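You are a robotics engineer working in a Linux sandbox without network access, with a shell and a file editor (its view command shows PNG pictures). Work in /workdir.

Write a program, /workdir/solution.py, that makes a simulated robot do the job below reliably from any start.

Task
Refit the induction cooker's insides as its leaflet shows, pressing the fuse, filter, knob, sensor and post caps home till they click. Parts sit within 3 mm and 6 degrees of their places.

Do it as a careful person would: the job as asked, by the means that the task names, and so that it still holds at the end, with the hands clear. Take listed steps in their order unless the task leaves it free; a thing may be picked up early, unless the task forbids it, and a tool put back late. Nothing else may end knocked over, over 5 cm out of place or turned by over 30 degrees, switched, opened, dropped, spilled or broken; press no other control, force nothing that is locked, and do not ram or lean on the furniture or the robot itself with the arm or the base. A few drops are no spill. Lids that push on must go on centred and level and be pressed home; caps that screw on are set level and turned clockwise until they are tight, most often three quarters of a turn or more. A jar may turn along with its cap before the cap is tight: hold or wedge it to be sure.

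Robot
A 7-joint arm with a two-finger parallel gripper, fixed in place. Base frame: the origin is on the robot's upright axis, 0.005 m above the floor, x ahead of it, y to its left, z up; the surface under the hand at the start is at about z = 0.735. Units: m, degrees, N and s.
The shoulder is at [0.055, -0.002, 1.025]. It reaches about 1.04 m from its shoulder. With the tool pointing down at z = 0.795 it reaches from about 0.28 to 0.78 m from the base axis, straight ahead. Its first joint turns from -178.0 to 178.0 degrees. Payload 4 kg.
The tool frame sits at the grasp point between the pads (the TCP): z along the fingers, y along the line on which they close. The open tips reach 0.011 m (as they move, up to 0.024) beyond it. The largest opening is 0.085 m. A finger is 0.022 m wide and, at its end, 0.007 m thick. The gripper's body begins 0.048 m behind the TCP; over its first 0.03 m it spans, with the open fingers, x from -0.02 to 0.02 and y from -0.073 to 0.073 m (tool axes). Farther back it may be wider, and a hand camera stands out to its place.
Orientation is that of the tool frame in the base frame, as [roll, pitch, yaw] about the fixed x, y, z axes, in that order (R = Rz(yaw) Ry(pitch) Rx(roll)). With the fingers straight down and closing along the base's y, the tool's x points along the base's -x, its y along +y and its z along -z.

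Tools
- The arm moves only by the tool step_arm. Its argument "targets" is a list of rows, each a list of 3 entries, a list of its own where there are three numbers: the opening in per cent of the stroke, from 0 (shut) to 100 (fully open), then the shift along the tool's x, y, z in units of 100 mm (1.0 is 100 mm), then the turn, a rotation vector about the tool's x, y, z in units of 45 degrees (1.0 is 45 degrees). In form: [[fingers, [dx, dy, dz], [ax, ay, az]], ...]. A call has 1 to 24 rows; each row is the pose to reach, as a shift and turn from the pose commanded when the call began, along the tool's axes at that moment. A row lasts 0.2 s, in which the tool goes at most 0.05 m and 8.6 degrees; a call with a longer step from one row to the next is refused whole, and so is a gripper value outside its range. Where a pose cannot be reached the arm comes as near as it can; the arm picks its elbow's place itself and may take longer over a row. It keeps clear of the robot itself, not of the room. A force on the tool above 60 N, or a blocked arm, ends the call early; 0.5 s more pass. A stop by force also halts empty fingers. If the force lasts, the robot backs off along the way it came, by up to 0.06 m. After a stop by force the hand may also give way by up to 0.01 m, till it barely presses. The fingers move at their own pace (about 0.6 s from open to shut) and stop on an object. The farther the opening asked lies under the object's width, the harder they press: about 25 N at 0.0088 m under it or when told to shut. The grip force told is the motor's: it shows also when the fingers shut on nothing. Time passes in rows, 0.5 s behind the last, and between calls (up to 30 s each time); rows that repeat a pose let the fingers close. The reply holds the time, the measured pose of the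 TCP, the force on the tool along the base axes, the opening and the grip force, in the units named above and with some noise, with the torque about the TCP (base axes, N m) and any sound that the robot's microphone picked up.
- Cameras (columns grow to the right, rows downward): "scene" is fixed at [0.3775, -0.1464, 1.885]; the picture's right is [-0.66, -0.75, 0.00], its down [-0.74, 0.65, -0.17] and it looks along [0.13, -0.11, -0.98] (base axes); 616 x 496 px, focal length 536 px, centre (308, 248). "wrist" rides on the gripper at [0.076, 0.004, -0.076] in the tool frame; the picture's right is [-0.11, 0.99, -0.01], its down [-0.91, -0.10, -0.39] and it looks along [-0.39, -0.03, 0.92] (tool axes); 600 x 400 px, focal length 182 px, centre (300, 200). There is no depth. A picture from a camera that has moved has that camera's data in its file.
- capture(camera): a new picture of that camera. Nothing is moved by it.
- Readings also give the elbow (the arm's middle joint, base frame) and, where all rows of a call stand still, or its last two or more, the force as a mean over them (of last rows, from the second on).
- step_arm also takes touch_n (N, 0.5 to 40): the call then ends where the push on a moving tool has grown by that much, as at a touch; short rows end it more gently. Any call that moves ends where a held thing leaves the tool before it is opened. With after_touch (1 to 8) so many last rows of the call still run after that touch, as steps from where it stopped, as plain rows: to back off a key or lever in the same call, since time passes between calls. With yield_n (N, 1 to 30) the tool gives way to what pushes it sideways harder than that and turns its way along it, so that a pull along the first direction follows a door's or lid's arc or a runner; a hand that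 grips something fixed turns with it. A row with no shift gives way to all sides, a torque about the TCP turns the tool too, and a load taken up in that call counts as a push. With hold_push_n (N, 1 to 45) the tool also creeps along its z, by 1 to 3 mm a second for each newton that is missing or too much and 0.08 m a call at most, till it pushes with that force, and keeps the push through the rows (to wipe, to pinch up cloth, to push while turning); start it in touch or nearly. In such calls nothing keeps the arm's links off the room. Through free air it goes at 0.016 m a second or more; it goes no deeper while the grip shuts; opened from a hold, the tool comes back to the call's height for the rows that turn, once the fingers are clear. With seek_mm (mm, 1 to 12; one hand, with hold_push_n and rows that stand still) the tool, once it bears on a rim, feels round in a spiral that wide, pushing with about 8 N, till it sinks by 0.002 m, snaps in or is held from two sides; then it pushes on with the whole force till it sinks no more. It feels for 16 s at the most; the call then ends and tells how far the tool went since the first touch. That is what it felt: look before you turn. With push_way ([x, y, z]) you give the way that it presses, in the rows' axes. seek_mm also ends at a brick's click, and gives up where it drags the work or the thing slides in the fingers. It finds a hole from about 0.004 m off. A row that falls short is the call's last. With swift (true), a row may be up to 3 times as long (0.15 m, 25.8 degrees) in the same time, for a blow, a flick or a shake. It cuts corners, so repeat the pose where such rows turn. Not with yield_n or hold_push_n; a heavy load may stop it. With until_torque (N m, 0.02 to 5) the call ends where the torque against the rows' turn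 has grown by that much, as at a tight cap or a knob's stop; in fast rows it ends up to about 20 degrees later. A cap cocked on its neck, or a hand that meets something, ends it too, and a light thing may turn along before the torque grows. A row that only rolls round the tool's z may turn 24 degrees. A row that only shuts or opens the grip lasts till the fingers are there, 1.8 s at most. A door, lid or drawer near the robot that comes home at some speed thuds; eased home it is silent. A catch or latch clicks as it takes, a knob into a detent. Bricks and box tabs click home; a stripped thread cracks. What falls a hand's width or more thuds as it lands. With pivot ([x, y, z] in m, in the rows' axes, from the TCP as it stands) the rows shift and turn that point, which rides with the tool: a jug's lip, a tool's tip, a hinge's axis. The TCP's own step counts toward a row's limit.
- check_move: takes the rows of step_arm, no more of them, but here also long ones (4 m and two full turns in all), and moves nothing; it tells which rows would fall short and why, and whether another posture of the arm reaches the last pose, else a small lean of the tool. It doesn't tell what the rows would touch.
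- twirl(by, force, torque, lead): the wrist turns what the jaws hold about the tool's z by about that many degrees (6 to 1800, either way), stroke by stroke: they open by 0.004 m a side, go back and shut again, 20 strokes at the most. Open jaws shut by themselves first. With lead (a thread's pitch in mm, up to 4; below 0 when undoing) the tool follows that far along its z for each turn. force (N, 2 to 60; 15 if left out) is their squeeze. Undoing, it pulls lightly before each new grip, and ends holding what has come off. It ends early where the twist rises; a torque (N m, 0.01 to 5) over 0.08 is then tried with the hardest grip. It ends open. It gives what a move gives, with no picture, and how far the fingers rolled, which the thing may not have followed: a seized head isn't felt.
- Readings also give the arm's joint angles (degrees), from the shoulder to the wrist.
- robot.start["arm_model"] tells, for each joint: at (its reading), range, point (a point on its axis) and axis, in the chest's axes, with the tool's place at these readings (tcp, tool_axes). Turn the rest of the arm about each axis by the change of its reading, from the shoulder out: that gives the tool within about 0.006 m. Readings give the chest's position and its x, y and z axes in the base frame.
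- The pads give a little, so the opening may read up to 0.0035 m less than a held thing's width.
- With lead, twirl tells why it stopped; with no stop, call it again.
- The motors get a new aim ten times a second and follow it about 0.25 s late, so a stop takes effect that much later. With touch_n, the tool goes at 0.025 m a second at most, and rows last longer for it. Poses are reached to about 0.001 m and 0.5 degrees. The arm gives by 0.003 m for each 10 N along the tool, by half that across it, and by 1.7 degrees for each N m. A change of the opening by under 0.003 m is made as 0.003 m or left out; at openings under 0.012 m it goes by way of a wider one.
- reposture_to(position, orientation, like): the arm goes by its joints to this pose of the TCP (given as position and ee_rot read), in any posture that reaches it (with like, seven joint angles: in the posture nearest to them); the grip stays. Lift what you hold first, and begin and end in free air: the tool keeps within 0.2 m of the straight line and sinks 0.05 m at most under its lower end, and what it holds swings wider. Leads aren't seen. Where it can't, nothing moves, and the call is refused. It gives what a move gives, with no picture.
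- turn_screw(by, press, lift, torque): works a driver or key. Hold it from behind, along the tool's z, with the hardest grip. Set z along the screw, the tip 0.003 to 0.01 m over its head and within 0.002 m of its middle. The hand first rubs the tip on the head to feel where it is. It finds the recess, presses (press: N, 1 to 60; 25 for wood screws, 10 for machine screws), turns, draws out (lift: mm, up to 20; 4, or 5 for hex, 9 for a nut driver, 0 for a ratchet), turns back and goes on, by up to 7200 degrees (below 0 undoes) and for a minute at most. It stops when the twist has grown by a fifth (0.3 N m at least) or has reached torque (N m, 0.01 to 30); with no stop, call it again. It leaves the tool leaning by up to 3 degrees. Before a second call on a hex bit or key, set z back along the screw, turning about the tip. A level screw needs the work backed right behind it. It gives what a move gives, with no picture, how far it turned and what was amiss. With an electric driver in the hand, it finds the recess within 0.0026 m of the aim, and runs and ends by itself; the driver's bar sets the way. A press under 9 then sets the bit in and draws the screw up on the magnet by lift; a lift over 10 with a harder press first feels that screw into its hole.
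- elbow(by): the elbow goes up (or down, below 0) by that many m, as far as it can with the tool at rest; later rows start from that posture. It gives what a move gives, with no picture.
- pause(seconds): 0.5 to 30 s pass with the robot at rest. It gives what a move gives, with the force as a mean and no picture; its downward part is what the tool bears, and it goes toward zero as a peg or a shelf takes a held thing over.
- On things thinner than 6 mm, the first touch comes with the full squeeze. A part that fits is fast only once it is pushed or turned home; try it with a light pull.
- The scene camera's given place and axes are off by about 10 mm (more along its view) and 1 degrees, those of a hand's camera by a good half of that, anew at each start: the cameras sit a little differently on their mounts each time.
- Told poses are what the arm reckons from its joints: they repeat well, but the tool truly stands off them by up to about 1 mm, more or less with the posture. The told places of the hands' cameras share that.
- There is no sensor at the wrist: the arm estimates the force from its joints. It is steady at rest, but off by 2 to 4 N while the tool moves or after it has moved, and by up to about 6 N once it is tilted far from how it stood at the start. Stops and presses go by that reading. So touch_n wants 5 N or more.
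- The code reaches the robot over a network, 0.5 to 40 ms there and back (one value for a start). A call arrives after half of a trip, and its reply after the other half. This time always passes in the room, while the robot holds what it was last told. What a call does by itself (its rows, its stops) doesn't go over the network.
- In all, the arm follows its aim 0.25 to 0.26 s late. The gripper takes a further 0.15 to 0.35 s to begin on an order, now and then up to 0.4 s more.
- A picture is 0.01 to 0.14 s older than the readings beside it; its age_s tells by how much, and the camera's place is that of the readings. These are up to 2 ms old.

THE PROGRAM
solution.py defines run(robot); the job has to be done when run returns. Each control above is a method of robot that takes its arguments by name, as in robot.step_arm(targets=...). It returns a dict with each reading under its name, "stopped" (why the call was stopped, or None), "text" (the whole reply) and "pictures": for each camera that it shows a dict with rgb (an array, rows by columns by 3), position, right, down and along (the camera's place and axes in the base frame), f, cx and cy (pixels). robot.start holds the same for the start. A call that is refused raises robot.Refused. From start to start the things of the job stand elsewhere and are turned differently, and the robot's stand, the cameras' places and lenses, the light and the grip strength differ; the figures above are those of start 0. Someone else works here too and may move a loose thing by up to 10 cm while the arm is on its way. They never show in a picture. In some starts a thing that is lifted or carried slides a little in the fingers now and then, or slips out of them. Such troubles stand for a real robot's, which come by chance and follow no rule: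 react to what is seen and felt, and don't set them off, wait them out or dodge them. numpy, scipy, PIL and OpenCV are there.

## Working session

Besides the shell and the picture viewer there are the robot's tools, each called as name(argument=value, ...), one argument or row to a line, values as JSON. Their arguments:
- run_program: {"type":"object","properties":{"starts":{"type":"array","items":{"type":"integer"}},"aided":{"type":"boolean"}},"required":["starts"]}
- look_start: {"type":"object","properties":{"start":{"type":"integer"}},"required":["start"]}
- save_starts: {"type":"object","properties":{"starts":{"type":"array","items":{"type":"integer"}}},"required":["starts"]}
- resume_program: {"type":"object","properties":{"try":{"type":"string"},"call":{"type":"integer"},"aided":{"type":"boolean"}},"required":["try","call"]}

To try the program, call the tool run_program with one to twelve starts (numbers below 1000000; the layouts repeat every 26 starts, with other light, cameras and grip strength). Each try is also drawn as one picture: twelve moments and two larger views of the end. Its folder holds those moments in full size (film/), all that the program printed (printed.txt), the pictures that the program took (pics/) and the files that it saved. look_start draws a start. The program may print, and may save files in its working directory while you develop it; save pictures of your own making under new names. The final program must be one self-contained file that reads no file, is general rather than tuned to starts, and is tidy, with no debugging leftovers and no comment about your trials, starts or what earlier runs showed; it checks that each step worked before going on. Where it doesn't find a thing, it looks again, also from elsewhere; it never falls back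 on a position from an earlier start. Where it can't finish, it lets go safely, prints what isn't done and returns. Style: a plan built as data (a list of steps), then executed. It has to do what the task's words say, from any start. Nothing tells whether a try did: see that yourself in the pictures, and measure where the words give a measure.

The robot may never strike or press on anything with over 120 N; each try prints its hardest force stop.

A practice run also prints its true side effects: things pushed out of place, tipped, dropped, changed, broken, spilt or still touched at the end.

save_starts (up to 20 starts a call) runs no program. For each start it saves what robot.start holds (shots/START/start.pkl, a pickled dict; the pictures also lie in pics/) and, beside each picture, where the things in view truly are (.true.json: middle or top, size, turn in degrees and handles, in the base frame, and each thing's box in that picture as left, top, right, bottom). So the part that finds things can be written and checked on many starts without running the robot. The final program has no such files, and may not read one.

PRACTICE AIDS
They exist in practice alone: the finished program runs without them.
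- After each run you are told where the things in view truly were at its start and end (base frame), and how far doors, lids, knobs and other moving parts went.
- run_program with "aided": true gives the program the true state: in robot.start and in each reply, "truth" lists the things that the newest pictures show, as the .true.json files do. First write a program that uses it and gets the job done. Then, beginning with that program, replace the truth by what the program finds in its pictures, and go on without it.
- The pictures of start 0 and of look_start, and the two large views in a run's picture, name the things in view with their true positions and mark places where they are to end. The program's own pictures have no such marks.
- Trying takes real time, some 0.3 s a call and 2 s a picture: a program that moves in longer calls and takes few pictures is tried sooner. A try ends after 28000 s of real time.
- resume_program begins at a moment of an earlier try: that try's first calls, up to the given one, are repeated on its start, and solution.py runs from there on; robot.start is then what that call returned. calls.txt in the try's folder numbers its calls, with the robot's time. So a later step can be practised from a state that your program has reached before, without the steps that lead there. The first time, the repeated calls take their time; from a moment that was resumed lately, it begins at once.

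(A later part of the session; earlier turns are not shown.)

```bash
cd /workdir && cat src/f_job.py | head -420
```

```text
# ---------------------------------------------------------------- what stands on the table

# A hold: the tool's pose in the part's frame, the width it grips, the opening on the way there, and how awkward it is.
Hold = namedtuple("Hold", "tool width opening cost")
LARGEST_FIRST = (COIL, POWER_BOARD, DISPLAY, FAN, FILTER, FUSE, HEAT_SINK, KNOB, SLEEVE, CAP, SENSOR)
ON_SIDE = [turned(y=90), turned(y=-90), turned(x=90), turned(x=-90)]


def resting(kind, scale, turn=np.eye(4)):
    """A body, turned so, with its foot on the origin."""
    body = Body(kind, turn, scale)
    return body.posed(shifted(turn, -body.foot))


def rests(kind, scale):
    """The ways in which a kind of part can lie, upright first."""
    turns = [np.eye(4)]
    if kind.weight == 1 and kind is not FUSE:
        turns += ON_SIDE[::4 if kind.period < 180 else 2] + [turned(x=180)] * (kind is not SLEEVE)
    return [resting(kind, scale, turn) for turn in turns]


def symmetries(kind):
    rolls = (0, -10, 10, -18, 18, -23, 23) if kind is FUSE else (0,)
    return [at(yaw=yaw) @ turned(x=roll) for roll in rolls for yaw in range(0, 360, kind.period)]


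def plain_stances(grip):
    """Ways for the pads to stand on a grip, as (height, lean, shift along them, depth), no lower than it allows."""
    for lean in range(-60, 61, 6):
        sine = abs(np.sin(np.radians(lean)))
        along = max(0, 11 - 2 / (sine + 1e-6))
        if abs(lean) >= grip.lean:
            yield grip.z + (11 - along) * sine, lean, np.sign(lean) * along, 0


@lru_cache(None)
def holds(kind, scale, fallen):
    """The holds on a kind of part, the handiest first; one that has fallen may be taken from any side."""
    found, part = [], Body(kind, np.eye(4), scale)
    for grip in kind.grips:
        extra = 12 * (grip.width != kind.grips[0].width)
        grip = Grip(*np.multiply(grip, (scale, scale, scale, 1, scale, 1)))
        stances = [(*stance, 10, extra) for stance in plain_stances(grip)]
        if fallen and kind.weight == 1:
            stances += [(max(grip.z + 2, part.middle[2]), lean, along, depth, 6, extra + 60 + abs(along) - 2 * depth)
                        for lean, along, depth in grid(range(-180, 180, 15), (-7, 0, 7), (0, 2.5, 5))]
        for height, lean, along, depth, margin, cost in stances:
            tools = [at(grip.x, grip.y, height, grip.yaw + flip) @ turned(x=180) @ turned(y=lean)
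                     @ at(along, 0, depth - fingertip(grip.width)) for flip in (-90, 90)]
            found += [Hold(tool, grip.width, grip.width + margin, cost + abs(lean)) for tool in tools
                      if hand(tool, round(grip.width + margin)).gap(part, 2) > 0.7]
    return sorted(found, key=lambda hold: hold.cost)


def squared_up(where, hold, kind):
    """A part's pose in the tool frame once the closing pads have centred it and laid its faces flat."""
    if kind.period != ROUND and kind is not COIL:
        tip = at(z=fingertip(hold.width))
        where = tip @ turned(*np.degrees(np.cross((where @ hold.tool)[:3, 1], (0, 1, 0)))) @ inv(tip) @ where
    return shifted(where, (0, -apply(where @ hold.tool, fingertip(hold.width) * UP)[1], 0))


class Bench:
    """The things on the table as they were last seen: the cooker, the loose parts and the fixtures."""

    def __init__(self):
        self.table, self.scale, self.strength = 740, 1.0, STRENGTH
        self.cooker, self.loose, self.fixtures = [], [], []
        self.decoys, self.snags, self.ground = [], [], []

    @property
    def leaflets(self):
        return [b for b in self.fixtures if b.kind is LEAFLET]

    def others(self, *bodies):
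        return [b for b in self.cooker + self.loose + self.fixtures if b not in bodies]

    def seat(self, step):
        host = next(b for b in self.cooker if b.kind is step.host)
        return host.pose @ at(*step.seat[:3, 3] * self.scale)

    def seats(self, step):
        return [self.seat(step) @ turn for turn in symmetries(step.kind)]

    def missing(self, kind):
        return sum(step.kind is kind for step in PLAN) - sum(b.kind is kind for b in self.others())

    def whole_cooker(self):
        """The cooker as one body, in its own frame."""
        back = inv(self.cooker[0].frame)
        solids = [solid for b in self.cooker for solid in moved(back @ b.frame, *b.shape.solids)]
        return Body(CHASSIS._replace(shape=Shape(solids)), np.eye(4), self.scale)

    def sight_cooker(self, view, held):
        """Correct the cooker's pose from a picture, also if it was moved far; False if it is not to be seen there."""
        chassis, others = self.cooker[0], held + self.loose
        fits = [fit(self.cooker, [view], (3, 3, 0.5, 0.02, 0.02, 1), others)]
        if fits[0].support < 0.43:
            finds = Search([view], others + self.fixtures).find(self.whole_cooker(), partial(disc, chassis.foot, 160), 3)
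            fits += [Fit(find.body.pose @ inv(chassis.pose), find.support - 0.05) for find in finds[:1]]
        move, support = max(fits, key=lambda trial: trial.support)
        note('cooker', apply(move, chassis.middle) - chassis.middle, turn_of(move)[2], *[f.support for f in fits])
        if support > 0.33:
            for body in self.cooker:
                body.pose = move @ body.pose
        return support > 0.33

    def surfaces(self, area, step):
        """The spots of an area, each lifted onto the cooker where that stands."""
        spots = area(step)
        for body in self.cooker:
            spots[:, 2] = np.maximum(spots[:, 2], plumb(body, spots[:, :2])[0])
        return spots

    def doubt(self, part, expected, views):
        """How much better than usual so many views have to show a part at this pose: clutter and print deceive."""
        clutter = (0.3 * any(part.is_near(b, 3) for b in self.cooker)
                   + 0.5 * any(part.is_near(b, 12) for b in self.leaflets))
        return (part.kind.doubt + 0.1 * (not part.is_level) + 0.04 * (1 - part.pose[:, 2] @ expected.pose[:, 2])
                + clutter / views / part.kind.weight)

    def candidates(self, search, expected, area, any_way_up, count, finds=()):
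        """What pictures show in an area of a part like the expected one, the best first."""
        guises = rests(expected.kind, self.scale)[:None if any_way_up else 1]
        if expected.kind is FUSE:
            guises = [resting(LOADED_CRADLE, self.scale)] + guises * any_way_up
        area = partial(self.surfaces, area) if any_way_up else area
        finds = chain(finds, *(search.find(guise, area, count) for guise in guises))
        return best_first(find._replace(score=find.score - self.doubt(find.body, expected, len(search.views)))
                          for find in finds if not any(map(find.body.overlaps, search.known)))

    def mark_ground(self, body):
        """Where something has stood, there is table."""
        self.ground.append(body.corners[body.corners[:, 2] < self.table + 8, :2])

    def adopt(self, body):
        self.mark_ground(body)
        if body.kind is LOADED_CRADLE:
            self.fixtures.append(Body(CRADLE, body.pose, self.scale))
            body = Body(FUSE, body.pose @ at(z=FUSE_HEIGHT * self.scale), self.scale)
        self.loose.append(body)
        return body

    def forget(self, part):
        self.loose.remove(part)
        self.fixtures = [b for b in self.fixtures if not (b.kind is CRADLE and part.kind is FUSE and b.is_near(part, 2))]

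    def letdowns(self, part):
        """How often a part was sought in vain at this spot."""
        return sum(norm(part.middle - spot) < 20 for spot in self.decoys)

    def survey(self, view, kinds=LARGEST_FIRST, any_way_up=False, least=1.0):
        """Adopt the missing parts of these kinds that a picture shows well enough."""
        search, area = Search([view], self.others()), partial(sector, self.table)
        for kind in filter(self.missing, kinds):
            finds = self.candidates(search, resting(kind, self.scale), area, any_way_up, 30 // kind.weight)
            for find in best_first(f._replace(score=f.score - 0.15 * self.letdowns(f.body)) for f in finds):
                if self.missing(kind) and find.score > least and not any(map(find.body.overlaps, search.known)):
                    note('survey', kind.name, np.array(find[1:3]), find.body.middle, find.body.pose[2, :3])
                    self.adopt(find.body)
                    search.add(find.body)

    def review(self, view):
        """Find those parts anew that a picture no longer shows where they were; the latest is left to a close look."""
        for part in self.loose[:-1]:
            if Search([view], self.others(part)).judge(part, part.play).score < 0.6:
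                self.forget(part)
        self.survey(view)

    def find_leaflet(self, search):
        area = partial(sector, self.table, radii=(550, 1200))
        for find in search.find_any_size(LEAFLET, np.arange(0.88, 1.2, 0.04), area)[:1]:
            note('leaflet', np.array(find[1:3]), find.body.middle, find.body.scale)
            self.fixtures = [b for b in self.fixtures if b.kind is not LEAFLET] + [find.body]
            self.mark_ground(find.body)

    def room(self, part, view):
        """A function that tells how far points on the table are from anything but this part."""
        xs = ys = np.arange(-1200, 1200, 4)
        cells, backdrop = grid(xs, ys, [self.table]), Backdrop(view, self.others())
        pixels = project(view.camera(), cells).reshape(len(ys), -1, 2)
        strange = norm(sample(backdrop.unexplained, pixels) * (0.6, 1, 1), axis=2) > 0.2
        taken = strange & (sample(backdrop.background, pixels)[..., 3] > 9e4) | ~view.shows(pixels)
        taken = cv2.morphologyEx(np.uint8(taken), cv2.MORPH_OPEN, np.ones((3, 3)))
        for body in self.others(part):
            cv2.fillConvexPoly(taken, cv2.convexHull(np.int32((body.corners[:, :2] - xs[0]) / 4)), 1)
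        distances = 4 * cv2.distanceTransform(1 - taken, cv2.DIST_L2, 3)
        return lambda points: sample(distances, (points[..., :2] - xs[0]) / 4)

    def rate(self, hold, part, where):
        """The cost of having a hold on a part at this pose."""
        tool = where @ hold.tool
        if max(stretch(tool), stretch(raised(tool, 40)) - 5) > REACH or tool[2, 2] > -0.42 or abs(tool[2, 1]) > 0.6:
            return np.inf
        hands = [hand(tool, round(opening)) for opening in (hold.width, hold.opening)]
        if min(h.foot[2] for h in hands) < self.table + 0.8:
            return np.inf
        room = min(h.gap(b, 20) - 12 if b.kind is LEAFLET else h.gap(b, 8) for h in hands for b in self.others(part))
        if room < 0.7:
            return np.inf
        _, _, _, roll, _, inward = polar(tool)
        overload = max(0, strain(tool, part.kind.weight * self.scale ** 3) - self.strength)
        snags = sum(norm((tool - T)[:3, 3]) < 25 and norm(turn_of(inv(T) @ tool)) < 20 for T in self.snags)
        return (40 / room + 8 * snags ** 2 + 30 * overload + abs(roll) / 40 + 2 * max(0, abs(roll) - 160) + max(0, inward)
                + max(0, stretch(tool) - 680) / 3 + max(0, 380 - stretch(tool)) + 150 * abs(tool[2, 1]))

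    def best_pose(self, hold, part, poses):
        return min(((self.rate(hold, part, T), T) for T in poses), key=lambda choice: choice[0], default=(np.inf, None))

    def choose(self, part, options, goal_lists):
        """The best hold that serves both where the part lies and at a goal, and the first list that has such a goal.

        The frame of a symmetric part is turned to suit that hold.
        """
        starts = [part.pose @ T for T in symmetries(part.kind)]
        here = lru_cache(None)(lambda k: self.best_pose(options[k], part, starts))
        for goals in filter(None, goal_lists):
            least, best = np.inf, None
            for k, hold in enumerate(options):
                if hold.cost + 10 < least and hold.cost + here(k)[0] + 5 < least:
                    cost = hold.cost + here(k)[0] + self.best_pose(hold, part, goals)[0]
                    if cost < least:
                        least, best = cost, k
            note('hold', least, len(goals), best is not None and (options[best][1:], polar(here(best)[1] @ options[best].tool)))
            if best is not None:
                part.pose = here(best)[1]
                return options[best], goals
        return None, None

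    def pressing(self, part, tool):
        """The pose of the shut hand on top of a part: upright if it can be, and turned little from this tool pose."""
        choices = []
        for lean in range(-42, 43, 6):
            tip = turned(x=180) @ turned(y=lean) @ at(11 * np.sign(lean), 0, -fingertip(0))
            for turn in range(-180, 180, 180 if part.kind is FUSE else 30):
                top = at(*part.middle[:2], part.corners[:, 2].max(), heading(tool[:, 0]) + turn)
                choices.append((self.rate(Hold(tip, 0, 0, 0), part, top) + abs(lean) + abs(turn) / 10, top @ tip))
        note('pressing', min(c[0] for c in choices))
        cost, goal = min(choices, key=lambda choice: choice[0])
        if cost == np.inf:
            raise Trouble(f"the fingers cannot get at the {part.kind.name}")
        return goal

    def laid(self, rest, room):
        """For each turn about the upright, a good pose on the bare table for a part that rests so."""
        spots = sector(self.table, 10, (380, 820))
        spots = spots[Delaunay(np.vstack(self.ground)).find_simplex(spots[:, :2]) >= 0]
        radii = norm((spots - SHOULDER)[:, :2], axis=1)
        effort = ((radii - 540) / 25) ** 2 + norm(spots - self.cooker[0].foot, axis=1) / 30
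        poses = []
        for body in (rest.posed(at(yaw=yaw) @ rest.pose) for yaw in range(0, 360, 15)):
            clear = room(spots[:, None] + apply(body.frame, body.shape.sparse[::3])).min(1)
            best = np.argmin(effort + 600 / np.clip(clear - 4, 1e-3, 60))
            if clear[best] > 6:
                turns = range(0, 1 if rest.is_upright else 360, max(rest.kind.period, 90))
                poses += [shifted(body.pose, spots[best]) @ at(yaw=turn) for turn in turns]
        return poses

    def layings(self, step, part, view):
        """Lists of poses on the table for a part; the more easily it goes on from there to its seat, the earlier."""
        room = self.room(part, view)
        upright, *fallen = rests(part.kind, self.scale)
        poses, goals = self.laid(upright, room), self.seats(step)
        for _ in range(2):
            onward = [(hold.cost + self.best_pose(hold, part, goals)[0], hold) for hold in holds(part.kind, self.scale, False)]
            costs = [min([np.inf] + [cost + self.rate(hold, part, T) for cost, hold in onward if cost < np.inf])
                     for T in poses]
            for limit in (50, 70, 100, np.inf):
                yield (goals := [T for T, cost in zip(poses, costs) if cost < limit])
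        yield poses
        for rest in (upright, *fallen):  # the fingertips may reach a little under a part that is turned over
            yield [raised(T, 4) for T in self.laid(rest, room)]


# ---------------------------------------------------------------- skills

HOME = from_polar(-45, 420, 1030)
PARKED = from_polar(-110, 330, 1080)
TOUR = [from_polar(azimuth, 560, 930, roll) for azimuth in (-90, -65, -40, -15, 10) for roll in (-90, 90)]
# Views of the chassis: the hand's roll, lean, height over the table and distance from the middle.
CHASSIS_VIEWS = ((-160, 0, 190, 70), (-150, -25, 130, -10), (-70, 0, 130, 60),
                 (0, 20, 140, 110), (70, 0, 130, 60), (150, -25, 130, -10))
# Close looks at a part: the hand's rolls, how far around it is sought and the score that it needs.
LOOKS = (((0,), 25, 1.1), ((0, -75, 75), 150, 1.0))
SIZES = np.arange(0.87, 1.16, 0.03)
NUDGES = ((0, 0), (0, 0), (1.2, 0), (-1.2, 0), (0, 1), (0, -1), (2.4, 0), (-2.4, 0))
PRESSES = (16, 26, 33, 39, 45, 45)
SLIDE_SPREAD = (0.5, 0.5, 1.2)
SIGHT_ERROR = 0.35
ATTEMPTS = 12
BORNE_OUT = 0.28


class Fitter:
    """Carries out the steps of the plan."""

    def __init__(self, robot):
        self.robot, self.arm, self.bench = robot, Arm(robot), Bench()
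        self.scene, self.wrist = Camera(), Camera()
        self.step = self.held = self.hold = self.grip_support = None
        self.aim, self.mishaps = HOME, 0
        self.upset = False  # the step's part has been touched, so it may lie anyhow
        self.balked = False  # it would not click, so it is to be set in anew

    # ---- moving

    def in_hand(self, tool=None):
        return [self.held.posed((self.arm.pose if tool is None else tool) @ self.held.pose)] if self.held else []

    def moving(self, tool):
        return [hand(tool, round(min(self.arm.opening, self.arm.asked + STROKE * bool(self.held)))), *self.in_hand(tool)]

    def aloft(self, tool):
        """The tool pose raised till the hand and its load pass over the cooker and the parts."""
        top = max([self.bench.table] + [b.corners[:, 2].max() for b in self.bench.cooker + self.bench.loose])
        return raised(tool, max(0, top + 14 - min(b.foot[2] for b in self.moving(tool))))

    def is_free(self, tool):
        bodies, leaflets = (hand(tool, round(self.arm.asked)), *self.moving(tool)), self.bench.leaflets
        return stretch(tool) < REACH + 4 and not any(a.is_near(b, 15) for a in bodies for b in leaflets)

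    def pulled_in(self, tool):
        place = polar(tool)
        place[1] = max(place[1], 300)
        while not self.is_free(from_polar(*place)) and place[1] > 350:
            place[1] -= 5
        return from_polar(*place)

    def move(self, goal, pace, **options):
        if not self.arm.line(goal, pace, **options):
            raise Trouble(f"the arm fell short ({self.arm.stopped})")

    def rise(self):
        goal = self.aloft(self.arm.pose)
        if goal[2, 3] > self.arm.pose[2, 3] + 4:
            self.move(goal, 15)

    def travel(self, goal):
        """Go up, then round the robot to above the goal, clear of the leaflet."""
        self.rise()
        first, last = self.arm.polar, polar(self.pulled_in(self.aloft(goal)))
        for radius in (None, 600, 500, 400):
            stops = [first, *(np.r_[p[0], min(p[1], radius), p[2:]] for p in (first, last) if radius), last]
            poses = [T for a, b in zip(stops, stops[1:]) for T in sweep(a, b, 25 if self.held else 42)]
            if all(map(self.is_free, poses[2:])):
                break
        if not self.arm.follow([self.aloft(T) for T in poses]):
            raise Trouble(f"the arm was stopped on its way ({self.arm.stopped})")

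    def straighten(self):
        """Bring the arm back into its usual posture, high up and near the robot."""
        self.rise()
        azimuth, _, _, roll, _, _ = here = self.arm.polar
        self.arm.follow(sweep(here, np.array([azimuth, *polar(HOME)[1:3], roll, 0, 0]), 42))
        note('straighten', self.arm.joints)
        self.arm.reposture(HOME)

    # ---- looking

    def look(self):
        self.arm.pause()
        picture = self.robot.capture(camera="wrist")["pictures"]["wrist"]
        return View(picture, self.wrist, hand(self.arm.pose, self.arm.opening))

    def overview(self):
        self.travel(PARKED)
        return View(self.robot.capture(camera="scene")["pictures"]["scene"], self.scene)

    def lookouts(self):
        """Pictures of the table: from the fixed camera, then from the hand at one place after another."""
        yield self.overview()
        for place in TOUR:
            self.travel(place)
            yield self.look()

    def calibrate(self, view):
        """Find the chassis in a picture and view it from all round; True if the views agree."""
        bench = self.bench
        learn_table(view, bench.table)
        search = Search([view])
        finds = search.find_any_size(CHASSIS, SIZES, partial(sector, bench.table))
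        if not finds or finds[0].score < 0.7:
            return False
        bench.cooker = [rough := finds[0].body]
        note('rough', np.array(finds[0][1:3]), rough.middle, rough.scale)
        if not bench.fixtures:
            bench.find_leaflet(search)
        views = []
        for roll, lean, height, back in CHASSIS_VIEWS:
            middle = at(*rough.foot + height * UP, heading(rough.middle - SHOULDER) + roll)
            self.travel(middle @ at(-back) @ turned(x=180) @ turned(y=lean))
            views.append(self.look())
        learn_table(views[0], bench.table)
        for view in views[::-1]:
            lens_from_fingers(views)
            for find in Search([view]).find_any_size(CHASSIS, SIZES, partial(disc, rough.foot, 140))[:1]:
                chassis, support = lens_from_chassis(views, find.body)
                note('calibration', self.wrist.lens, chassis.pose[:3, 3], turn_of(chassis.pose), chassis.scale, support)
                if support > 0.36:
                    bench.cooker, bench.table, bench.scale = [chassis], chassis.pose[2, 3], chassis.scale
                    learn_cast(views[0], bench.others())
                    return True
        return False

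    def get_ready(self):
        """Measure the cameras, the table's height and the parts' size on the chassis; then find the parts."""
        bench = self.bench
        self.arm.reposture(HOME)
        self.arm.asked = STROKE
        if not any(map(self.calibrate, chain((self.overview() for _ in range(2)), self.lookouts()))):
            raise Trouble("the chassis was not found")
        view = self.overview()
        bench.mark_ground(bench.cooker[0])
        lens_from_known(view, bench.cooker[0])
        note('scene lens', self.scene.lens)
        bench.find_leaflet(Search([view], bench.cooker))
        learn_cast(view, bench.others())
```

```bash
cd /workdir && sed -n 421,760p src/f_job.py
```

```text
        bench.survey(view, LARGEST_FIRST, False, 1.0)

    def look_at(self, spot, roll=0, aside=0):
        self.arm.asked = STROKE
        if self.arm.is_twisted:
            self.straighten()
        above = at(*spot + 70 * UP, heading(spot - SHOULDER) + roll)
        self.travel(above @ at(-10 if roll and not aside else -45, aside) @ turned(x=180) @ turned(y=12))
        return self.look()

    def locate(self, kind):
        """A loose part of this kind: a known one, or else one from new pictures."""
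        bench, views = self.bench, []

        def known():
            return next((b for b in bench.loose[::-1] if b.kind is kind), None)

        if not known():
            self.arm.asked = STROKE
            for view in self.lookouts():
                views.append(view)
                bench.survey(view, [kind], self.upset)
                if known():
                    break
        for view in views:
            if not known():
                bench.survey(view, [kind], True, 0.8)
        if not known():
            bench.decoys.clear()
            raise Trouble(f"the {kind.name} was not found")
        return known()

    def inspect(self, part):
        """Go over a loose part and find it from close by; if it may have been moved or have fallen, from three sides."""
        bench, views, fallen = self.bench, [], self.upset or not part.is_upright
        bench.forget(part)
        for rolls, radius, least in LOOKS[bool(self.mishaps or fallen):]:
            views += [self.look_at(part.foot, roll) for roll in rolls[len(views):]]
            area = partial(disc, np.r_[part.middle[:2], bench.table], radius)
            finds = bench.candidates(Search(views, bench.others()), part, area, fallen, 6)
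            for find in finds[:1]:
                note('inspect', np.array(find[:3]), find.body.middle - part.middle, find.body.pose[2, :3], true_offset(find.body, np.eye(3)))
                if find.score > least - 0.02 * self.mishaps and find.support > BORNE_OUT:
                    return bench.adopt(self.examine(find.body, part) if fallen else find.body)
        bench.decoys.append(part.middle)
        raise Trouble(f"the {part.kind.name} is not where it was seen")

    def examine(self, part, expected):
        """Look at a part aslant from four sides, to tell just how it lies."""
        bench = self.bench
        views = [self.look_at(part.foot, roll, aside) for roll, aside in grid((-45, 45), (-115, 115))]
        area = partial(disc, np.r_[part.middle[:2], bench.table], 10)
        search = Search(views, bench.others())
        for find in bench.candidates(search, expected, area, True, 3, [search.judge(part, part.play)])[:1]:
            part = find.body
            note('examine', np.array(find[:3]), part.pose[2, :3], true_offset(part, np.eye(3)))
        return right_end_up(part, views, bench.others()) if part.kind in (KNOB, CAP) else part

    def track_part(self, part, views):
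        bench = self.bench
        part.pose = fit([part], views, part.play, bench.others(part)).move @ part.pose
        support = fit([part], views[-1:], [0.01] * 6, bench.others(part), stages=((1,),)).support
        note('track', part.middle, support)
        if support < BORNE_OUT:
            raise Trouble(f"the {part.kind.name} does not lie as it was seen")

    def track_cooker(self, view):
        """Find the cooker in this view or else from elsewhere; True if it stands where it stood."""
        chassis, tool = self.bench.cooker[0], self.arm.pose
        before = chassis.corners
        if not any(self.bench.sight_cooker(v, self.in_hand()) for v in chain([view], self.lookouts())):
            raise Trouble("the cooker was not found again")
        return self.arm.pose is tool and norm(chassis.corners - before, axis=1).max() < 6

    def track_held(self, view):
        """Follow the part as it slides in the fingers; if it hangs askew, it has to be taken anew."""
        tool, others, (part,) = self.arm.pose, self.bench.others(), self.in_hand()
        level = at(yaw=heading(tool[:, 1]) - 90)
        if part.kind is COIL:  # its round hub may roll between the pads
            for along, windows in ((0.01, (8, 6, 4, 3)), (0.2, (2, 1.5, 1))):
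                part.pose = fit([part], [view], (along, *[0.01] * 4, 5), others, level, [windows]).move @ part.pose
        move, support = None, -1
        for sunk in (at(z=-depth) for depth in (0, 3, 6, 9)):
            trial = fit([part.posed(sunk @ part.pose)], [view], (0.01, 0.01, 2.5, 0.01, 3, 0.01), others, level)
            if trial.support > 1.35 * support:
                move, support = trial.move @ sunk, trial.support
        slide, tilt = apply(move, part.middle) - part.middle, norm(turn_of(move))
        note('held', slide[2], tilt, support, self.grip_support, self.arm.opening, true_offset(part, level[:3, :3]))
        leeway = 1 + 0.2 * self.mishaps
        if leeway * support < 0.45 * self.grip_support or tilt > leeway * (2.5 + 130 / part.radius):
            raise Trouble(f"the {part.kind.name} has slid in the fingers")
        if norm(slide) < 2.5:  # one view cannot tell a slight shift downward from one along the pads
            across = unit(np.cross(part.middle - view.eye, tool[:3, 1]))
            likely = np.square(SLIDE_SPREAD) * across
            slide = likely * (slide @ across) / (likely @ across + SIGHT_ERROR ** 2)
        self.held.pose = inv(tool) @ shifted(part.pose, slide)

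    # ---- handling

    def pick(self, part, hold):
        arm, bench = self.arm, self.bench
        arm.asked, self.aim = min(STROKE, hold.width + 30), part.pose @ hold.tool
        self.travel(self.aim)
        views = [self.look()]
        self.track_part(part, views)
        arm.asked = hold.opening
        self.move(raised(part.pose @ hold.tool, 26), 15)
        views.append(self.look())
        self.track_part(part, views)
        self.move(part.pose @ hold.tool, 4, touch_n=10)
        self.track_part(part, [views[-1], self.look()])
        self.upset = True
        arm.set_opening(0)
        note('width', arm.opening, hold.width)
        if not -4 < arm.opening - hold.width < 2.5:
            arm.set_opening(hold.opening)
            raise Trouble(f"the fingers did not close on the {part.kind.name}")
        bench.loose.remove(part)
        self.hold, self.held = hold, part.posed(squared_up(inv(arm.pose) @ part.pose, hold, part.kind))
        self.grip_support = fit(self.in_hand(), [self.look()], [0.3] * 6, bench.others()).support
        self.lift_off()

    def lift_off(self):
        """Lift the part; where the stretched arm is too weak for that, first draw it nearer."""
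        arm, bench, ground = self.arm, self.bench, self.arm.pose[2, 3]
        arm.line(raised(arm.pose, 12), 4)
        for _ in range(12):
            if arm.pose[2, 3] > ground + 6:
                return
            load = strain(arm.pose, self.held.kind.weight * bench.scale ** 3)
            if load < STRENGTH - 5:
                break
            bench.strength = min(bench.strength, load - 1)
            nearer = from_polar(*arm.polar - (0, 12, 0, 0, 0, 0))
            if any(a.is_near(b, 3) for a in self.moving(nearer) for b in bench.others()):
                break
            arm.line(nearer, 4)
        self.release()
        raise Trouble("the part could not be lifted")

    def release(self):
        """Let go of the part where it is, and draw the fingers off it."""
        (part,) = self.in_hand()
        self.arm.set_opening(self.hold.opening)
        self.held = None
        self.bench.loose.append(part)
        self.move(raised(self.arm.pose, 28), 6)

    def put_aside(self, layings):
        """Put the part down on the table, as nearly upright as the hold allows."""
        arm = self.arm
        choices = (self.bench.best_pose(self.hold, self.held, poses) for poses in layings)
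        goal = next((T @ inv(self.held.pose) for cost, T in choices if cost < np.inf), None)
        if goal is None:
            raise Trouble(f"there is no room to put the {self.held.kind.name} down")
        note('aside', polar(goal), (goal @ self.held.pose)[2, :3])
        self.travel(goal)
        self.move(raised(goal, 20), 12)
        self.arm.lower(goal)
        self.held.pose = inv(arm.pose) @ goal @ self.held.pose
        self.release()

    def fetch(self, step):
        """Take up the step's part with a hold that suits its seat, if need be after setting it down anew."""
        bench = self.bench
        for _ in range(5):
            part = self.inspect(self.locate(step.kind))
            if part.is_upright or part.kind is FUSE:
                hold, _ = bench.choose(part, holds(part.kind, bench.scale, False), [bench.seats(step)])
                if hold:
                    return self.pick(part, hold)
            layings = bench.layings(step, part, self.overview())
            hold, poses = bench.choose(part, holds(part.kind, bench.scale, self.upset), layings)
            if not hold:
                bench.forget(part)
                bench.decoys.append(part.middle)
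                break
            self.pick(part, hold)
            self.put_aside([poses])
        raise Trouble(f"the hand cannot get at the {step.kind.name}")

    def set_in(self, step, goal):
        """Lower the part by touch, and push it on where it sticks; True if it has gone in."""
        arm = self.arm
        height = arm.lower(goal)
        if step.click == CLIPPED:
            arm.press(PRESSES[:2 + self.mishaps])
        elif 2.5 < height < step.entry * self.bench.scale - 1:
            arm.push(12, rub=4)
            height = arm.pose[2, 3] - goal[2, 3]
            note('rubbed', (arm.pose - goal)[:3, 3], arm.force)
            arm.ease()
        if arm.opening < 0.5 * self.hold.width:
            raise Trouble(f"the {step.kind.name} slipped out")
        return arm.clicked if step.click == CLIPPED else height < (4 if step.click else 2.5)

    def insert(self, step):
        """Line the part up over its seat by sight and set it in, if need be a little to one side."""
        bench, entry = self.bench, step.entry * self.bench.scale

        def tool(height):
            return bench.seat(step) @ at(z=height) @ turn @ inv(self.held.pose)

        for _ in range(3):
            cost, seat = bench.best_pose(self.hold, self.held, bench.seats(step))
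            if cost == np.inf:
                raise Trouble("the hold does not suit the seat")
            turn, self.aim = inv(bench.seat(step)) @ seat, seat @ self.hold.tool
            self.travel(tool(entry + 12))
            self.track_held(view := self.look())
            if self.track_cooker(view):
                break
        self.move(tool(entry + 7), 5, touch_n=10)
        for nudge in NUDGES:
            self.track_held(view := self.look())
            if not self.track_cooker(view):
                raise Trouble("the cooker has moved")
            aside = at(yaw=heading(self.arm.pose[:, 0]))[:3, :2] @ nudge
            self.move(shifted(tool(entry + 3), aside), 3)
            if self.set_in(step, shifted(tool(0), aside)):
                return
            self.move(tool(entry + 7), 4)
        raise Trouble(f"the {step.kind.name} does not go into its seat")

    def press_home(self, part):
        """Press on the part with the shut fingertips, harder and harder, till it clicks."""
        arm, bench = self.arm, self.bench
        goal = bench.pressing(part, arm.pose)
        arm.set_opening(0)
        if norm(turn_of(inv(arm.pose) @ goal)) > 3:
            self.travel(goal)
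        for rub in (0, 6):
            self.move(raised(goal, 9), 6)
            arm.lower(goal)
            arm.press(PRESSES, rub)
            arm.line(raised(arm.pose, 28), 5)
            if arm.clicked:
                return
        self.balked = True
        raise Trouble(f"the {part.kind.name} did not click")

    def find_seated(self, step, from_here):
        """The step's part, if a view shows it on its seat; one that has yet to click may sit a little higher."""
        bench, lift = self.bench, 2 if step.click and not self.arm.clicked else 0.2
        views = (self.look_at(bench.seat(step)[:3, 3], roll) for roll in (0, 70))
        for view in chain([self.look()] if from_here else [], views):
            self.track_cooker(view)
            part = Body(step.kind, bench.seat(step), bench.scale)
            elsewhere = [b for b in bench.loose if b.kind is not step.kind or not b.is_near(part, 1)]
            search, turning = Search([view], bench.cooker + elsewhere), (1, 1, 1, 1, 1, 0.001 if part.period == ROUND else 1)
            close, free = (search.judge(part, np.multiply(spread, turning))
                           for spread in ((0.5, 0.5, lift, 0.01, 0.01, 0.2), 3))
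            off = norm(free.body.corners - part.corners, axis=1).max()
            note('seated', close.body.middle - part.middle, off, close.likeness, free.support, close.support)
            if (close.likeness > 0.45 and (close.support > BORNE_OUT or step.kind is CAP)
                    and (off < 3 + lift or close.support > 0.72 * free.support)):
                part.pose[:2] = close.body.pose[:2]
                bench.loose = elsewhere + [part]
                return part
        return None

    def check_seated(self, step):
        if part := self.find_seated(step, True):
            return part
        raise Trouble(f"the {step.kind.name} does not sit in its place")

    def empty_hand(self):
        """After a mishap: put down what the hand still holds, or note where it fell, and go up."""
        bench = self.bench
        self.arm.pause()
        for part in self.in_hand():
            if self.arm.opening < 0.5 * self.hold.width:
                self.held = None
                bench.loose.append(part.posed(raised(part.pose, bench.table - part.foot[2])))
            else:
                self.put_aside(bench.layings(self.step, self.held, self.overview()))
        self.rise()

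    def attempt(self, step):
        """Bring the step's part onto its seat, unless it is there already, and press it home if it clicks."""
        arm, bench = self.arm, self.bench
        self.empty_hand()
        part = self.upset and not self.balked and self.find_seated(step, False)
        self.balked = False
        if not part:
            if self.mishaps > 1:
                self.track_cooker(view := self.overview())
                bench.review(view)
            self.fetch(step)
            arm.clicked = False
            self.insert(step)
            self.release()
            part = self.check_seated(step)
        if step.click and not arm.clicked:
            self.press_home(part)
            arm.set_opening(self.hold.opening)
            part = self.check_seated(step)
        bench.loose.remove(part)
        bench.cooker.append(part)

    def carry_out(self, step):
        self.step, self.upset, self.arm.clicked = step, False, False
        self.bench.decoys, self.bench.snags = [], []
        for self.mishaps in range(ATTEMPTS):
            self.aim = HOME
            try:
                return self.attempt(step)
            except (Trouble, self.robot.Refused) as trouble:
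                note('TROUBLE', trouble)
                print(f"Mishap: {trouble}.")
                self.bench.snags.append(self.aim)
        raise Trouble(f"the {step.kind.name} could not be fitted")

    def withdraw(self):
        with suppress(Trouble, self.robot.Refused):
            self.empty_hand()
        with suppress(Trouble, self.robot.Refused):
            self.travel(PARKED)


def run(robot):
    fitter, steps = Fitter(robot), list(PLAN)
    try:
        fitter.get_ready()
        while steps:
            note('=====', steps[0].kind.name)
            fitter.carry_out(steps[0])
            steps.pop(0)
        print("All parts are fitted.")
    except (Trouble, robot.Refused) as trouble:
        print(f"Stopped, as {trouble}. Not done: {', '.join(step.kind.name for step in steps)}.")
    fitter.withdraw()
```

```bash
cd /workdir && cat src/e_arm.py; cat src/a_geom.py
```

```text
# ---------------------------------------------------------------- the arm

SHOULDER = np.array([60, 0, 1025])
WRIST = (0, 0, -309.5)
UPPER_ARM, FOREARM = 420.8, 314.3
REACH = 716
STRENGTH = 33
STROKE = 85


def polar(T):
    """A tool pose about the first joint: azimuth, radius, height, roll, and its lean sideways and inward."""
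    azimuth = heading(T[:3, 3] - SHOULDER)
    local = at(yaw=-azimuth) @ T
    lean = unit(np.cross(-UP, local[:3, 2])) * angle(-UP, local[:3, 2])
    return np.array([azimuth, norm((T[:3, 3] - SHOULDER)[:2]), T[2, 3], heading((turned(*-lean) @ local)[:, 0]), *lean[:2]])


def from_polar(azimuth, radius, height, roll=0, sideways=0, inward=0):
    return at(*SHOULDER[:2], 0, azimuth) @ at(radius, 0, height) @ turned(sideways, inward) @ at(yaw=roll) @ turned(x=180)


def stretch(T):
    return norm(apply(T, WRIST) - SHOULDER)


def strain(T, weight):
    """The torque (N m) that the shoulder needs to hold the arm and a load at this tool pose."""
    wrist, distance = apply(T, WRIST) - SHOULDER, stretch(T)
    bend = np.arccos(min(1, (UPPER_ARM ** 2 + distance ** 2 - FOREARM ** 2) / (2 * UPPER_ARM * distance)))
    elbow = UPPER_ARM * np.sin(np.arccos(wrist[2] / distance) - bend)
    return (19.4 * (elbow + norm(wrist[:2])) + (10 + weight) * (T[:3, 3] - SHOULDER)[:2] @ unit(wrist[:2])) / 1000


def give(T):
    """How the tool yields to each newton from below: upward, and outward as the arm swings about the shoulder."""
    outward = (T[:3, 3] - SHOULDER) * (1, 1, 0)
    return (0.15 + (norm(outward) / 760) ** 2) * (UP + unit(outward) / 3)


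def raised(T, by):
    return shifted(T, by * UP)


def sweep(first, last, pace):
    """Poses from one polar pose to another, easing in and out, each within a row of the one before."""
    count = 2
    while True:
        poses = [from_polar(*(first + (last - first) * (1 - np.cos(t)) / 2)) for t in np.linspace(0, np.pi, count + 1)]
        steps = [inv(a) @ b for a, b in zip(poses, poses[1:])]
        excess = max(max(norm(s[:3, 3]) / pace, norm(turn_of(s)) / 7.8) for s in steps)
        if excess <= 1:
            return poses[1:]
        count = max(count + 1, int(count * excess))


class Arm:
    """The robot's controls, in terms of tool poses in the base frame."""

    def __init__(self, robot):
        self.robot = robot
        self.clicked = False
        self.read(robot.start)
        self.asked, self.unloaded = self.opening, self.force

    def read(self, reply):
        self.pose = pose(np.array(reply["position"]) * 1000)
        self.pose[:3, :3] = Rotation.from_euler("xyz", reply["ee_rot"], degrees=True).as_matrix()
        self.opening = float(np.clip(reply["gripper_width"] * 1000, 0, STROKE))
        self.force, self.joints = np.array(reply["wrist_force"]), reply["joint angles"]
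        self.stopped = reply.get("stopped")
        heard = str(reply.get("heard"))
        self.clicked = self.clicked + heard.count("snap") + heard.count("click") > heard.count("pop")

    @property
    def polar(self):
        here = polar(self.pose)
        here[3] = self.joints[6] + wrap(here[3] - self.joints[6])
        return here

    @property
    def is_twisted(self):
        return self.joints[5] < 0 or abs(self.joints[4]) > 90 or abs(self.joints[2]) > 70

    def follow(self, poses, **options):
        """Go through the poses, a row each; False if something stopped the arm."""
        for first in range(0, len(poses), 24):
            steps = [inv(self.pose) @ T for T in poses[first:first + 24]]
            rows = [[100 * self.asked / STROKE, (s[:3, 3] / 100).tolist(), (turn_of(s) / 45).tolist()] for s in steps]
            self.read(self.robot.step_arm(targets=rows, **options))
            if self.stopped or norm((self.pose - poses[first:first + 24][-1])[:3, 3]) > 15:
                return False
        return True

    def line(self, goal, pace, rest=0, **options):
        """Go straight to the goal at so many mm a row, then rest for some rows."""
        step = inv(self.pose) @ goal
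        count = int(max(norm(step[:3, 3]) / pace, norm(turn_of(step)) / 6)) + 1
        poses = [self.pose @ pose(step[:3, 3] * t, turn_of(step) * t) for t in np.arange(1, count + 1) / count]
        return self.follow(poses + [goal] * rest, **options)

    def lower(self, goal):
        """Go down past a pose till the hand or its load touches; gives the height left over that pose."""
        self.pause()
        self.unloaded = self.force
        self.line(raised(goal, -6.5), 1.2, touch_n=8)
        self.pause()
        height = self.pose[2, 3] - goal[2, 3]
        note('lowered', (self.pose - goal)[:3, 3], self.force[2] - self.unloaded[2])
        self.ease()
        return height

    def ease(self):
        """Take most of the push off what the hand bears on."""
        load = self.force[2] - self.unloaded[2]
        if load > 4:
            self.line(shifted(self.pose, (load - 3) * give(self.pose)), 4)

    def push(self, force, rub=0):
        """Push straight down, straining to and fro along the pads by so much."""
        along, way = at(yaw=heading(self.pose[:, 0]))[:3, 0], -unit(give(self.pose))
        swings = np.r_[np.zeros(7), np.sin(np.linspace(0, 2 * np.pi, 16 if rub else 0))]
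        self.follow([shifted(self.pose, rub * swing * along) for swing in swings],
                    hold_push_n=force, push_way=(way @ self.pose[:3, :3]).tolist())

    def press(self, forces, rub=0):
        """Push with one force after another till something clicks."""
        for force in forces:
            if not self.clicked:
                self.push(force, rub)
                note('pressed', force, self.pose[:3, 3], self.force)
        self.ease()

    def set_opening(self, opening):
        self.asked = float(np.clip(opening, 0, STROKE))
        self.follow([self.pose] * 2)

    def pause(self):
        self.read(self.robot.pause(seconds=0.5))

    def reposture(self, goal):
        """Go to a pose in free air with the elbow up."""
        angles = Rotation.from_matrix(goal[:3, :3]).as_euler("xyz", degrees=True)
        self.read(self.robot.reposture_to(position=(goal[:3, 3] / 1000).tolist(), orientation=angles.tolist(),
                                          like=[polar(goal)[0], 18, 0, 88, 0, 74, 0]))
"""Refit the insides of an induction cooker in the order of its leaflet.

Every part has a solid model that is fitted to the edges in the cameras' pictures: on the table, in the
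fingers and in its seat.  The job is the list PLAN, which run() works through step by step.
Lengths are in mm, angles in degrees and forces in N; poses are 4x4 matrices.
"""
from collections import namedtuple
from contextlib import suppress
from copy import copy
from functools import lru_cache, partial
from itertools import chain

import cv2
import numpy as np
from numpy.linalg import inv, norm
from scipy.interpolate import NearestNDInterpolator
from scipy.spatial import Delaunay
from scipy.spatial.distance import cdist
from scipy.spatial.transform import Rotation


class Trouble(Exception):
    """A step did not go as planned."""


# ---------------------------------------------------------------- poses

UP = np.array([0, 0, 1.0])


def pose(shift=(0, 0, 0), turn=(0, 0, 0)):
    """A pose from a shift and a rotation vector."""
    T = np.eye(4)
    T[:3, :3] = cv2.Rodrigues(np.radians(np.array(turn, float)))[0]
    T[:3, 3] = shift
    return T


def at(x=0, y=0, z=0, yaw=0):
    return pose((x, y, z), (0, 0, yaw))


def turned(x=0, y=0, z=0):
    return pose(turn=(x, y, z))


def turn_of(T):
    return Rotation.from_matrix(T[:3, :3]).as_rotvec(degrees=True)


def apply(T, points):
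    return np.asarray(points) @ T[:3, :3].T + T[:3, 3]


def shifted(T, by):
    return pose(by) @ T


def unit(v):
    return v / np.maximum(norm(v, axis=-1, keepdims=True), 1e-9)


def heading(v):
    return np.degrees(np.arctan2(v[1], v[0]))


def angle(u, v):
    return np.degrees(np.arccos(np.clip(np.dot(u, v), -1, 1)))


def wrap(a, period=360):
    return (a + period / 2) % period - period / 2


def project(P, points):
    """Pixels of points under a 3x4 projection; what lies behind the camera lands far outside."""
    q = apply(P, points)
    return q[..., :2] / np.maximum(q[..., 2:], 1e-3)


# ---------------------------------------------------------------- solid models

Solid = namedtuple("Solid", "bottom top colour")


def prism(outline, z0, z1, colour, top=None):
    """A convex solid over a counter-clockwise outline; with no height, it is a mark on a face."""
    rings = [np.c_[ring, np.full(len(outline), float(z))]
             for ring, z in ((outline, z0), (outline if top is None else top, z1))]
    return Solid(*rings, colour)


def arc(x, y, r, first=0, last=345, n=24):
    a = np.radians(np.linspace(first, last, n))
    return np.c_[x + r * np.cos(a), y + r * np.sin(a)]


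def box(x, y, length, width, z0, z1, colour, corner=0):
    signs = ((1, 1), (-1, 1), (-1, -1), (1, -1))
    outline = [arc(x + sx * (length / 2 - corner), y + sy * (width / 2 - corner), corner,
                   90 * k, 90 * k + 90, 4 if corner else 1) for k, (sx, sy) in enumerate(signs)]
    return prism(np.vstack(outline), z0, z1, colour)


def rod(x, y, r, z0, z1, colour, top_r=None, n=24):
    rings = [arc(x, y, radius * (1 + 3.3 / n ** 2), 0, 360 - 360 / n, n) for radius in (r, top_r or r)]
    return prism(rings[0], z0, z1, colour, rings[1])


def moved(T, *solids):
    return [Solid(apply(T, s.bottom), apply(T, s.top), s.colour) for s in solids]


class Shape:
    """A union of convex solids, with points sampled along its edges."""

    def __init__(self, solids, spacing=1.0):
        self.solids, self.spacing = solids, spacing
        self.planes, edges = [], []
        for bottom, top, _ in solids:
            up = unit(np.cross(bottom, np.roll(bottom, -1, 0)).sum(0))
            is_mark = np.allclose(bottom, top)
            top = top + up * 0.02 * is_mark
            sides = unit(np.cross(np.roll(bottom, -1, 0) - bottom, top - bottom))
            self.planes.append(np.c_[np.vstack([sides, up, -up]),
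                                     np.r_[(sides * bottom).sum(1), up @ top[0], -up @ bottom[0]]])
            for k in range(len(bottom)):
                edges.append((top[k - 1], top[k], up, up if is_mark else sides[k - 1]))
                if not is_mark:
                    edges += [(bottom[k - 1], bottom[k], -up, sides[k - 1]), (bottom[k], top[k], sides[k - 1], sides[k])]
        self.edges = np.array(edges)
        lengths = norm(self.edges[:, 1] - self.edges[:, 0], axis=1)
        along = np.interp(np.arange(spacing / 2, lengths.sum(), spacing), np.r_[0, lengths.cumsum()],
                          np.arange(len(lengths) + 1))
        self.along = along
        first, last, self.face_a, self.face_b = self.edges[np.minimum(along.astype(int), len(edges) - 1)].swapaxes(0, 1)
        self.points = first + (last - first) * (along % 1)[:, None]
        self.tangents = unit(last - first)
        self.creased = abs((self.face_a * self.face_b).sum(1) - 0.9) > 0.09999
        self.rank = np.arange(len(along)) * 0.618034 % 1
        self.sparse = self.points[::max(1, round(2 / spacing))]
        corners = [np.vstack(s[:2]) for s in solids]
        self.boxes = np.array([(c.min(0), c.max(0)) for c in corners])
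        self.centres = np.array([c.mean(0) for c in corners])
        self.radii = np.array([norm(c - c.mean(0), axis=1).max() for c in corners])
        self.corners = np.vstack(corners)
        self.low, self.high = self.corners.min(0), self.corners.max(0)
        self.middle = (self.low + self.high) / 2

    def cast(self, eye, rays):
        """The first hit of each ray eye + t * ray: its t, the solid's number (-1: none) and the face's normal."""
        depth, solid, normal = np.full(len(rays), np.inf), np.full(len(rays), -1), np.zeros((len(rays), 3))
        to_centre = self.centres - eye
        near = (to_centre @ unit(rays).T) ** 2 > ((to_centre ** 2).sum(1) - self.radii ** 2)[:, None]
        for k in np.flatnonzero(near.any(1)):
            index, planes = np.flatnonzero(near[k]), self.planes[k]
            slope = rays[index] @ planes[:, :3].T + 1e-12
            t = (planes[:, 3] - planes[:, :3] @ eye) / slope
            entries = np.where(slope < 0, t, 0)
            enter = entries.max(1)
            hit = (enter > 0) & (enter < np.where(slope > 0, t, np.inf).min(1)) & (enter < depth[index])
            index = index[hit]
            depth[index], solid[index], normal[index] = enter[hit], k, planes[entries[hit].argmax(1), :3]
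        return depth, solid, normal

    def gap(self, points, limit):
        """How far the nearest of the points stays from the shape (below 0: inside), up to limit."""
        points = points[((points > self.low - limit) & (points < self.high + limit)).all(1)]
        near = ((points > self.boxes[:, :1] - limit) & (points < self.boxes[:, 1:] + limit)).all(2)
        return min([limit] + [(points[inside] @ planes[:, :3].T - planes[:, 3]).max(1).min()
                              for planes, inside in zip(self.planes, near) if inside.any()])
```

```bash
cd /workdir && cat dev/common.py dev/hooks.py dev/drop.py; nproc; free -g
```

```text
import pickle,sys,os,glob,json,time
for f in sorted(glob.glob('/workdir/src/*.py')): exec(compile(open(f).read(),f,'exec'))
np.set_printoptions(precision=2,suppress=True,linewidth=200)
def draw(view,body,outl,N=450,half=None,c=None,sup=None,gamma=.7):
    P=view.camera();c=body.middle if c is None else c;half=half or norm(body.shape.high-body.shape.low)*.56+6
    z=c-view.eye;D=norm(z);z/=D;x=unit(np.cross(z,view.told[:3,1]));y=np.cross(z,x);f=N/2*D/half
    H=P[:,:3]@np.array([x,y,z]).T@inv(np.array([[f,0,N/2],[0,f,N/2],[0,0,1]]))
    im=cv2.warpPerspective((255*(view.rgb[:,:,::-1]/255)**gamma).astype(np.uint8),H,(N,N),flags=cv2.INTER_CUBIC|cv2.WARP_INVERSE_MAP)
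    for k,u in enumerate(project(inv(H)@P@body.frame,outl.points)):
        if 0<=u.min() and u.max()<N-1: im[int(u[1]+.5),int(u[0]+.5)]=(0,255,255) if sup is None or sup[k]>.4 else (255,0,255)
    return im
def sheet(ims,c,out='/workdir/v/a.png'):
    ims=list(ims)
    while len(ims)%c: ims.append(ims[0]*0)
    cv2.imwrite(out,np.vstack([np.hstack(ims[i:i+c]) for i in range(0,len(ims),c)]))
def tool_of(r):
    T=pose(np.array(r['position'])*1000);T[:3,:3]=Rotation.from_euler('xyz',r['ee_rot'],degrees=True).as_matrix();return T
KINDS={k.name:k for k in list(globals().values()) if isinstance(k,Kind)}
def load_shots(d):
    S=pickle.load(open(d+'/shots.pkl','rb'));F=sorted(glob.glob(d+'/pics/*.png'),key=lambda f:int(os.path.basename(f).split('_')[0]))[2:]
    for s,f in zip(S,F): s['file']=f
    return S
def shot_view(s):
    p=dict(s['picture'],rgb=cv2.imread(s['file'])[:,:,::-1]);v=View(p,cam(s['lens'],s.get('tones')))
    if s['camera']=='wrist': v.hand=hand(s['tool'],s['opening'])
    return v
def shot_bodies(s,*keys): return [Body(KINDS[n],(s['tool'] if k=='held' else np.eye(4))@T,sc) for k in keys for n,T,sc in s[k]]
TRUE = {'cooker chassis': CHASSIS, 'power board': POWER_BOARD, 'heat sink': HEAT_SINK, 'cooling fan': FAN, 'display board': DISPLAY, 'induction coil': COIL, 'blue sleeve': SLEEVE, 'ceramic fuse': FUSE, 'mains filter': FILTER, 'red dial knob': KNOB, 'heat sensor': SENSOR, 'green post cap': CAP}
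NAMES={id(k.shape):k.name for k in KINDS.values()}
def true_bodies(T):
    c=[o for o in T if 'chassis' in o['name']][0];S=(c['size'][0]+c['size'][1])/.52;Z=c['foot_top_z'][0]*1000
    B=[Body(TRUE[o['name']],at(o['centre'][0]*1000,o['centre'][1]*1000,Z+13.2*S*('fuse' in o['name']),o['yaw'])@at(y=12*S*('coil' in o['name'])),S) for o in T if o['name'] in TRUE]
    return B+[Body(CRADLE,x.pose@at(z=-13.2*S),S) for x in B if x.shape is FUSE.shape],S,Z
def start_shot(k):
    from scipy.optimize import least_squares
    st=pickle.load(open(f'/workdir/shots/{k}/start.pkl','rb'));T=json.load(open(f'/workdir/shots/{k}/pics/000_scene.true.json'))['things']
    v=View(st['pictures']['scene'],Camera());t=[o for o in T if max(o['size'])<.1 and 'box' in o]
    lens=least_squares(lambda x:np.r_[(project(v.camera(x),np.array([o['centre'] for o in t])*1000)-[(np.add(o['box'][:2],o['box'][2:])-1)/2 for o in t]).ravel(),x/[10,10,15,1,1,1]*.5],np.zeros(6),loss='soft_l1').x
    return st,T,lens
def cam(lens,tones=None):
    c=Camera();c.lens[:]=lens
    if tones is not None: c.tones[:]=tones
    return c
def note(*a): pass
def parked(k):
    d=sorted(glob.glob(f'/workdir/runs/01[0-3]_start{k}'))[-1];S=load_shots(d);s=S[0]
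    return dict(s['picture'],rgb=cv2.imread(s['file'])[:,:,::-1]),s['truth']
def bench_at(d,call):
    S=load_shots(d); s=[x for x in S if x['call']<=call][-1]; b=Bench(); first=next(x for x in S if x['loose'])
    b.cooker,b.loose,b.fixtures=(shot_bodies(s,k) for k in ('cooker','loose','fixtures')); b.table,b.scale=s['table'],b.cooker[0].scale
    for x in shot_bodies(first,'loose','cooker','fixtures'): b.mark_ground(x)
    return b,shot_view(s)


# ---- development hooks
import pickle, time, traceback
np.set_printoptions(precision=2, suppress=True, linewidth=200)
LOG = open('log.txt', 'w'); JOINTS = open('joints.txt', 'w'); SHOTS = []; CALLS = [0]
KINDS = {k.name: k for k in list(globals().values()) if isinstance(k, Kind)}
NAMES = {id(k.shape): k.name for k in KINDS.values()}
def note(*a):
    print('[%d %.0f]' % (CALLS[0], time.process_time()), *[('%.3f' % x if isinstance(x, float) else x) for x in a], file=LOG, flush=True)
class Spy:
    def __init__(s, r): s.r = r; s.start = r.start; s.Refused = r.Refused; s.bench = None
    def __getattr__(s, n):
        f = getattr(s.r, n)
        def g(**k):
            CALLS[0] += 1
            r = f(**k)
            if n == 'capture':
                F = FIT[0]; b = F.bench; cam = getattr(F, k['camera']); dump = lambda l: [(x.kind.name, x.pose.copy(), x.scale) for x in l]
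                p = dict(r['pictures'][k['camera']]); del p['rgb']
                SHOTS.append(dict(call=CALLS[0], camera=k['camera'], picture=p, truth=r.get('truth'), lens=cam.lens.copy(), tones=cam.tones.copy(), tool=F.arm.pose.copy(), opening=F.arm.opening,
                                  cooker=dump(b.cooker), loose=dump(b.loose), fixtures=dump(b.fixtures), held=dump([F.held] if F.held else []), table=b.table))
            else:
                extra = {x: r[x] for x in r if x not in s.start and x not in ('text', 'stopped', 'pictures', 'truth', 'mean force', 'stops so far') and 'stopped in' not in x and 'joints allow' not in x}
                print(CALLS[0], n, r['joint angles'], r['position'], file=JOINTS, flush=True)
                if extra or r.get('stopped'): note('   >>', n, {x: k[x] for x in k if x not in ('targets', 'push_way')}, str(r.get('stopped')).split('the force on the tool changed')[0][:200], extra)
            return r
        return g

TRUE = {'cooker chassis': CHASSIS, 'power board': POWER_BOARD, 'heat sink': HEAT_SINK, 'cooling fan': FAN, 'display board': DISPLAY, 'induction coil': COIL, 'blue sleeve': SLEEVE, 'ceramic fuse': FUSE, 'mains filter': FILTER, 'red dial knob': KNOB, 'heat sensor': SENSOR, 'green post cap': CAP}
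def true_offset(part, R):
    c = [o for o in SHOTS[-1]['truth'] or [] if TRUE.get(o['name']) is part.kind]
    o = min(c, key=lambda o: norm(np.array(o['centre']) * 1000 - part.middle), default=None)
    return o and ((np.array(o['centre']) * 1000 - part.middle) @ R, o.get('tilt')) or ''
FIT = []
_init, _run = Fitter.__init__, run
def _new(self, robot): FIT.append(self); _init(self, robot)
Fitter.__init__ = _new
def run(robot):
    try: _run(Spy(robot))
    except Exception:
        note(traceback.format_exc()); print(traceback.format_exc()[-300:])
    pickle.dump(SHOTS, open('shots.pkl', 'wb'))


# ---- development: let parts fall on the way to their seats
import random
_travel, _insert, _carry = Fitter.travel, Fitter.insert, Fitter.carry_out
ARMED = [False, False]
def _c(self, step):
    random.seed(int(self.bench.table * 1000) + len(self.bench.cooker)); ARMED[0] = random.random() < DROP.get(step.kind.name, 0)
    try: _carry(self, step)
    except Trouble as t:
        note('GAVE UP', t); print('GAVE UP', t)
        if step.kind in (POWER_BOARD, COIL, DISPLAY): raise
        self.withdraw(); self.bench.loose = [b for b in self.bench.loose if b.kind is not step.kind]
ATTEMPTS = 4
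def _i(self, step): ARMED[1] = ARMED[0]; ARMED[0] = False; return _insert(self, step)
def _t(self, goal):
    if not ARMED[1]: return _travel(self, goal)
    ARMED[1] = False; self.rise(); arm = self.arm
    poses = [self.aloft(T) for T in sweep(arm.polar, polar(self.pulled_in(self.aloft(goal))), 25)]
    poses = poses[:max(2, int(len(poses) * random.uniform(0.15, 1.0)))]
    if len(poses) > 20: arm.follow(poses[:-20]); poses = poses[-20:]
    steps = [inv(arm.pose) @ T for T in poses]
    rows = [[100 * (self.hold.width + 5) / STROKE * (k >= len(steps) - 4), (s[:3, 3] / 100).tolist(), (turn_of(s) / 45).tolist()] for k, s in enumerate(steps)]
    arm.read(self.robot.step_arm(targets=rows)); arm.pause(); arm.set_opening(0)
    raise Trouble('DROPPED ' + self.held.kind.name)
Fitter.travel, Fitter.insert, Fitter.carry_out = _t, _i, _c
2
               total        used        free      shared  buff/cache   available
Mem:               3           0           3           0           0           3
Swap:              0           0           0
```

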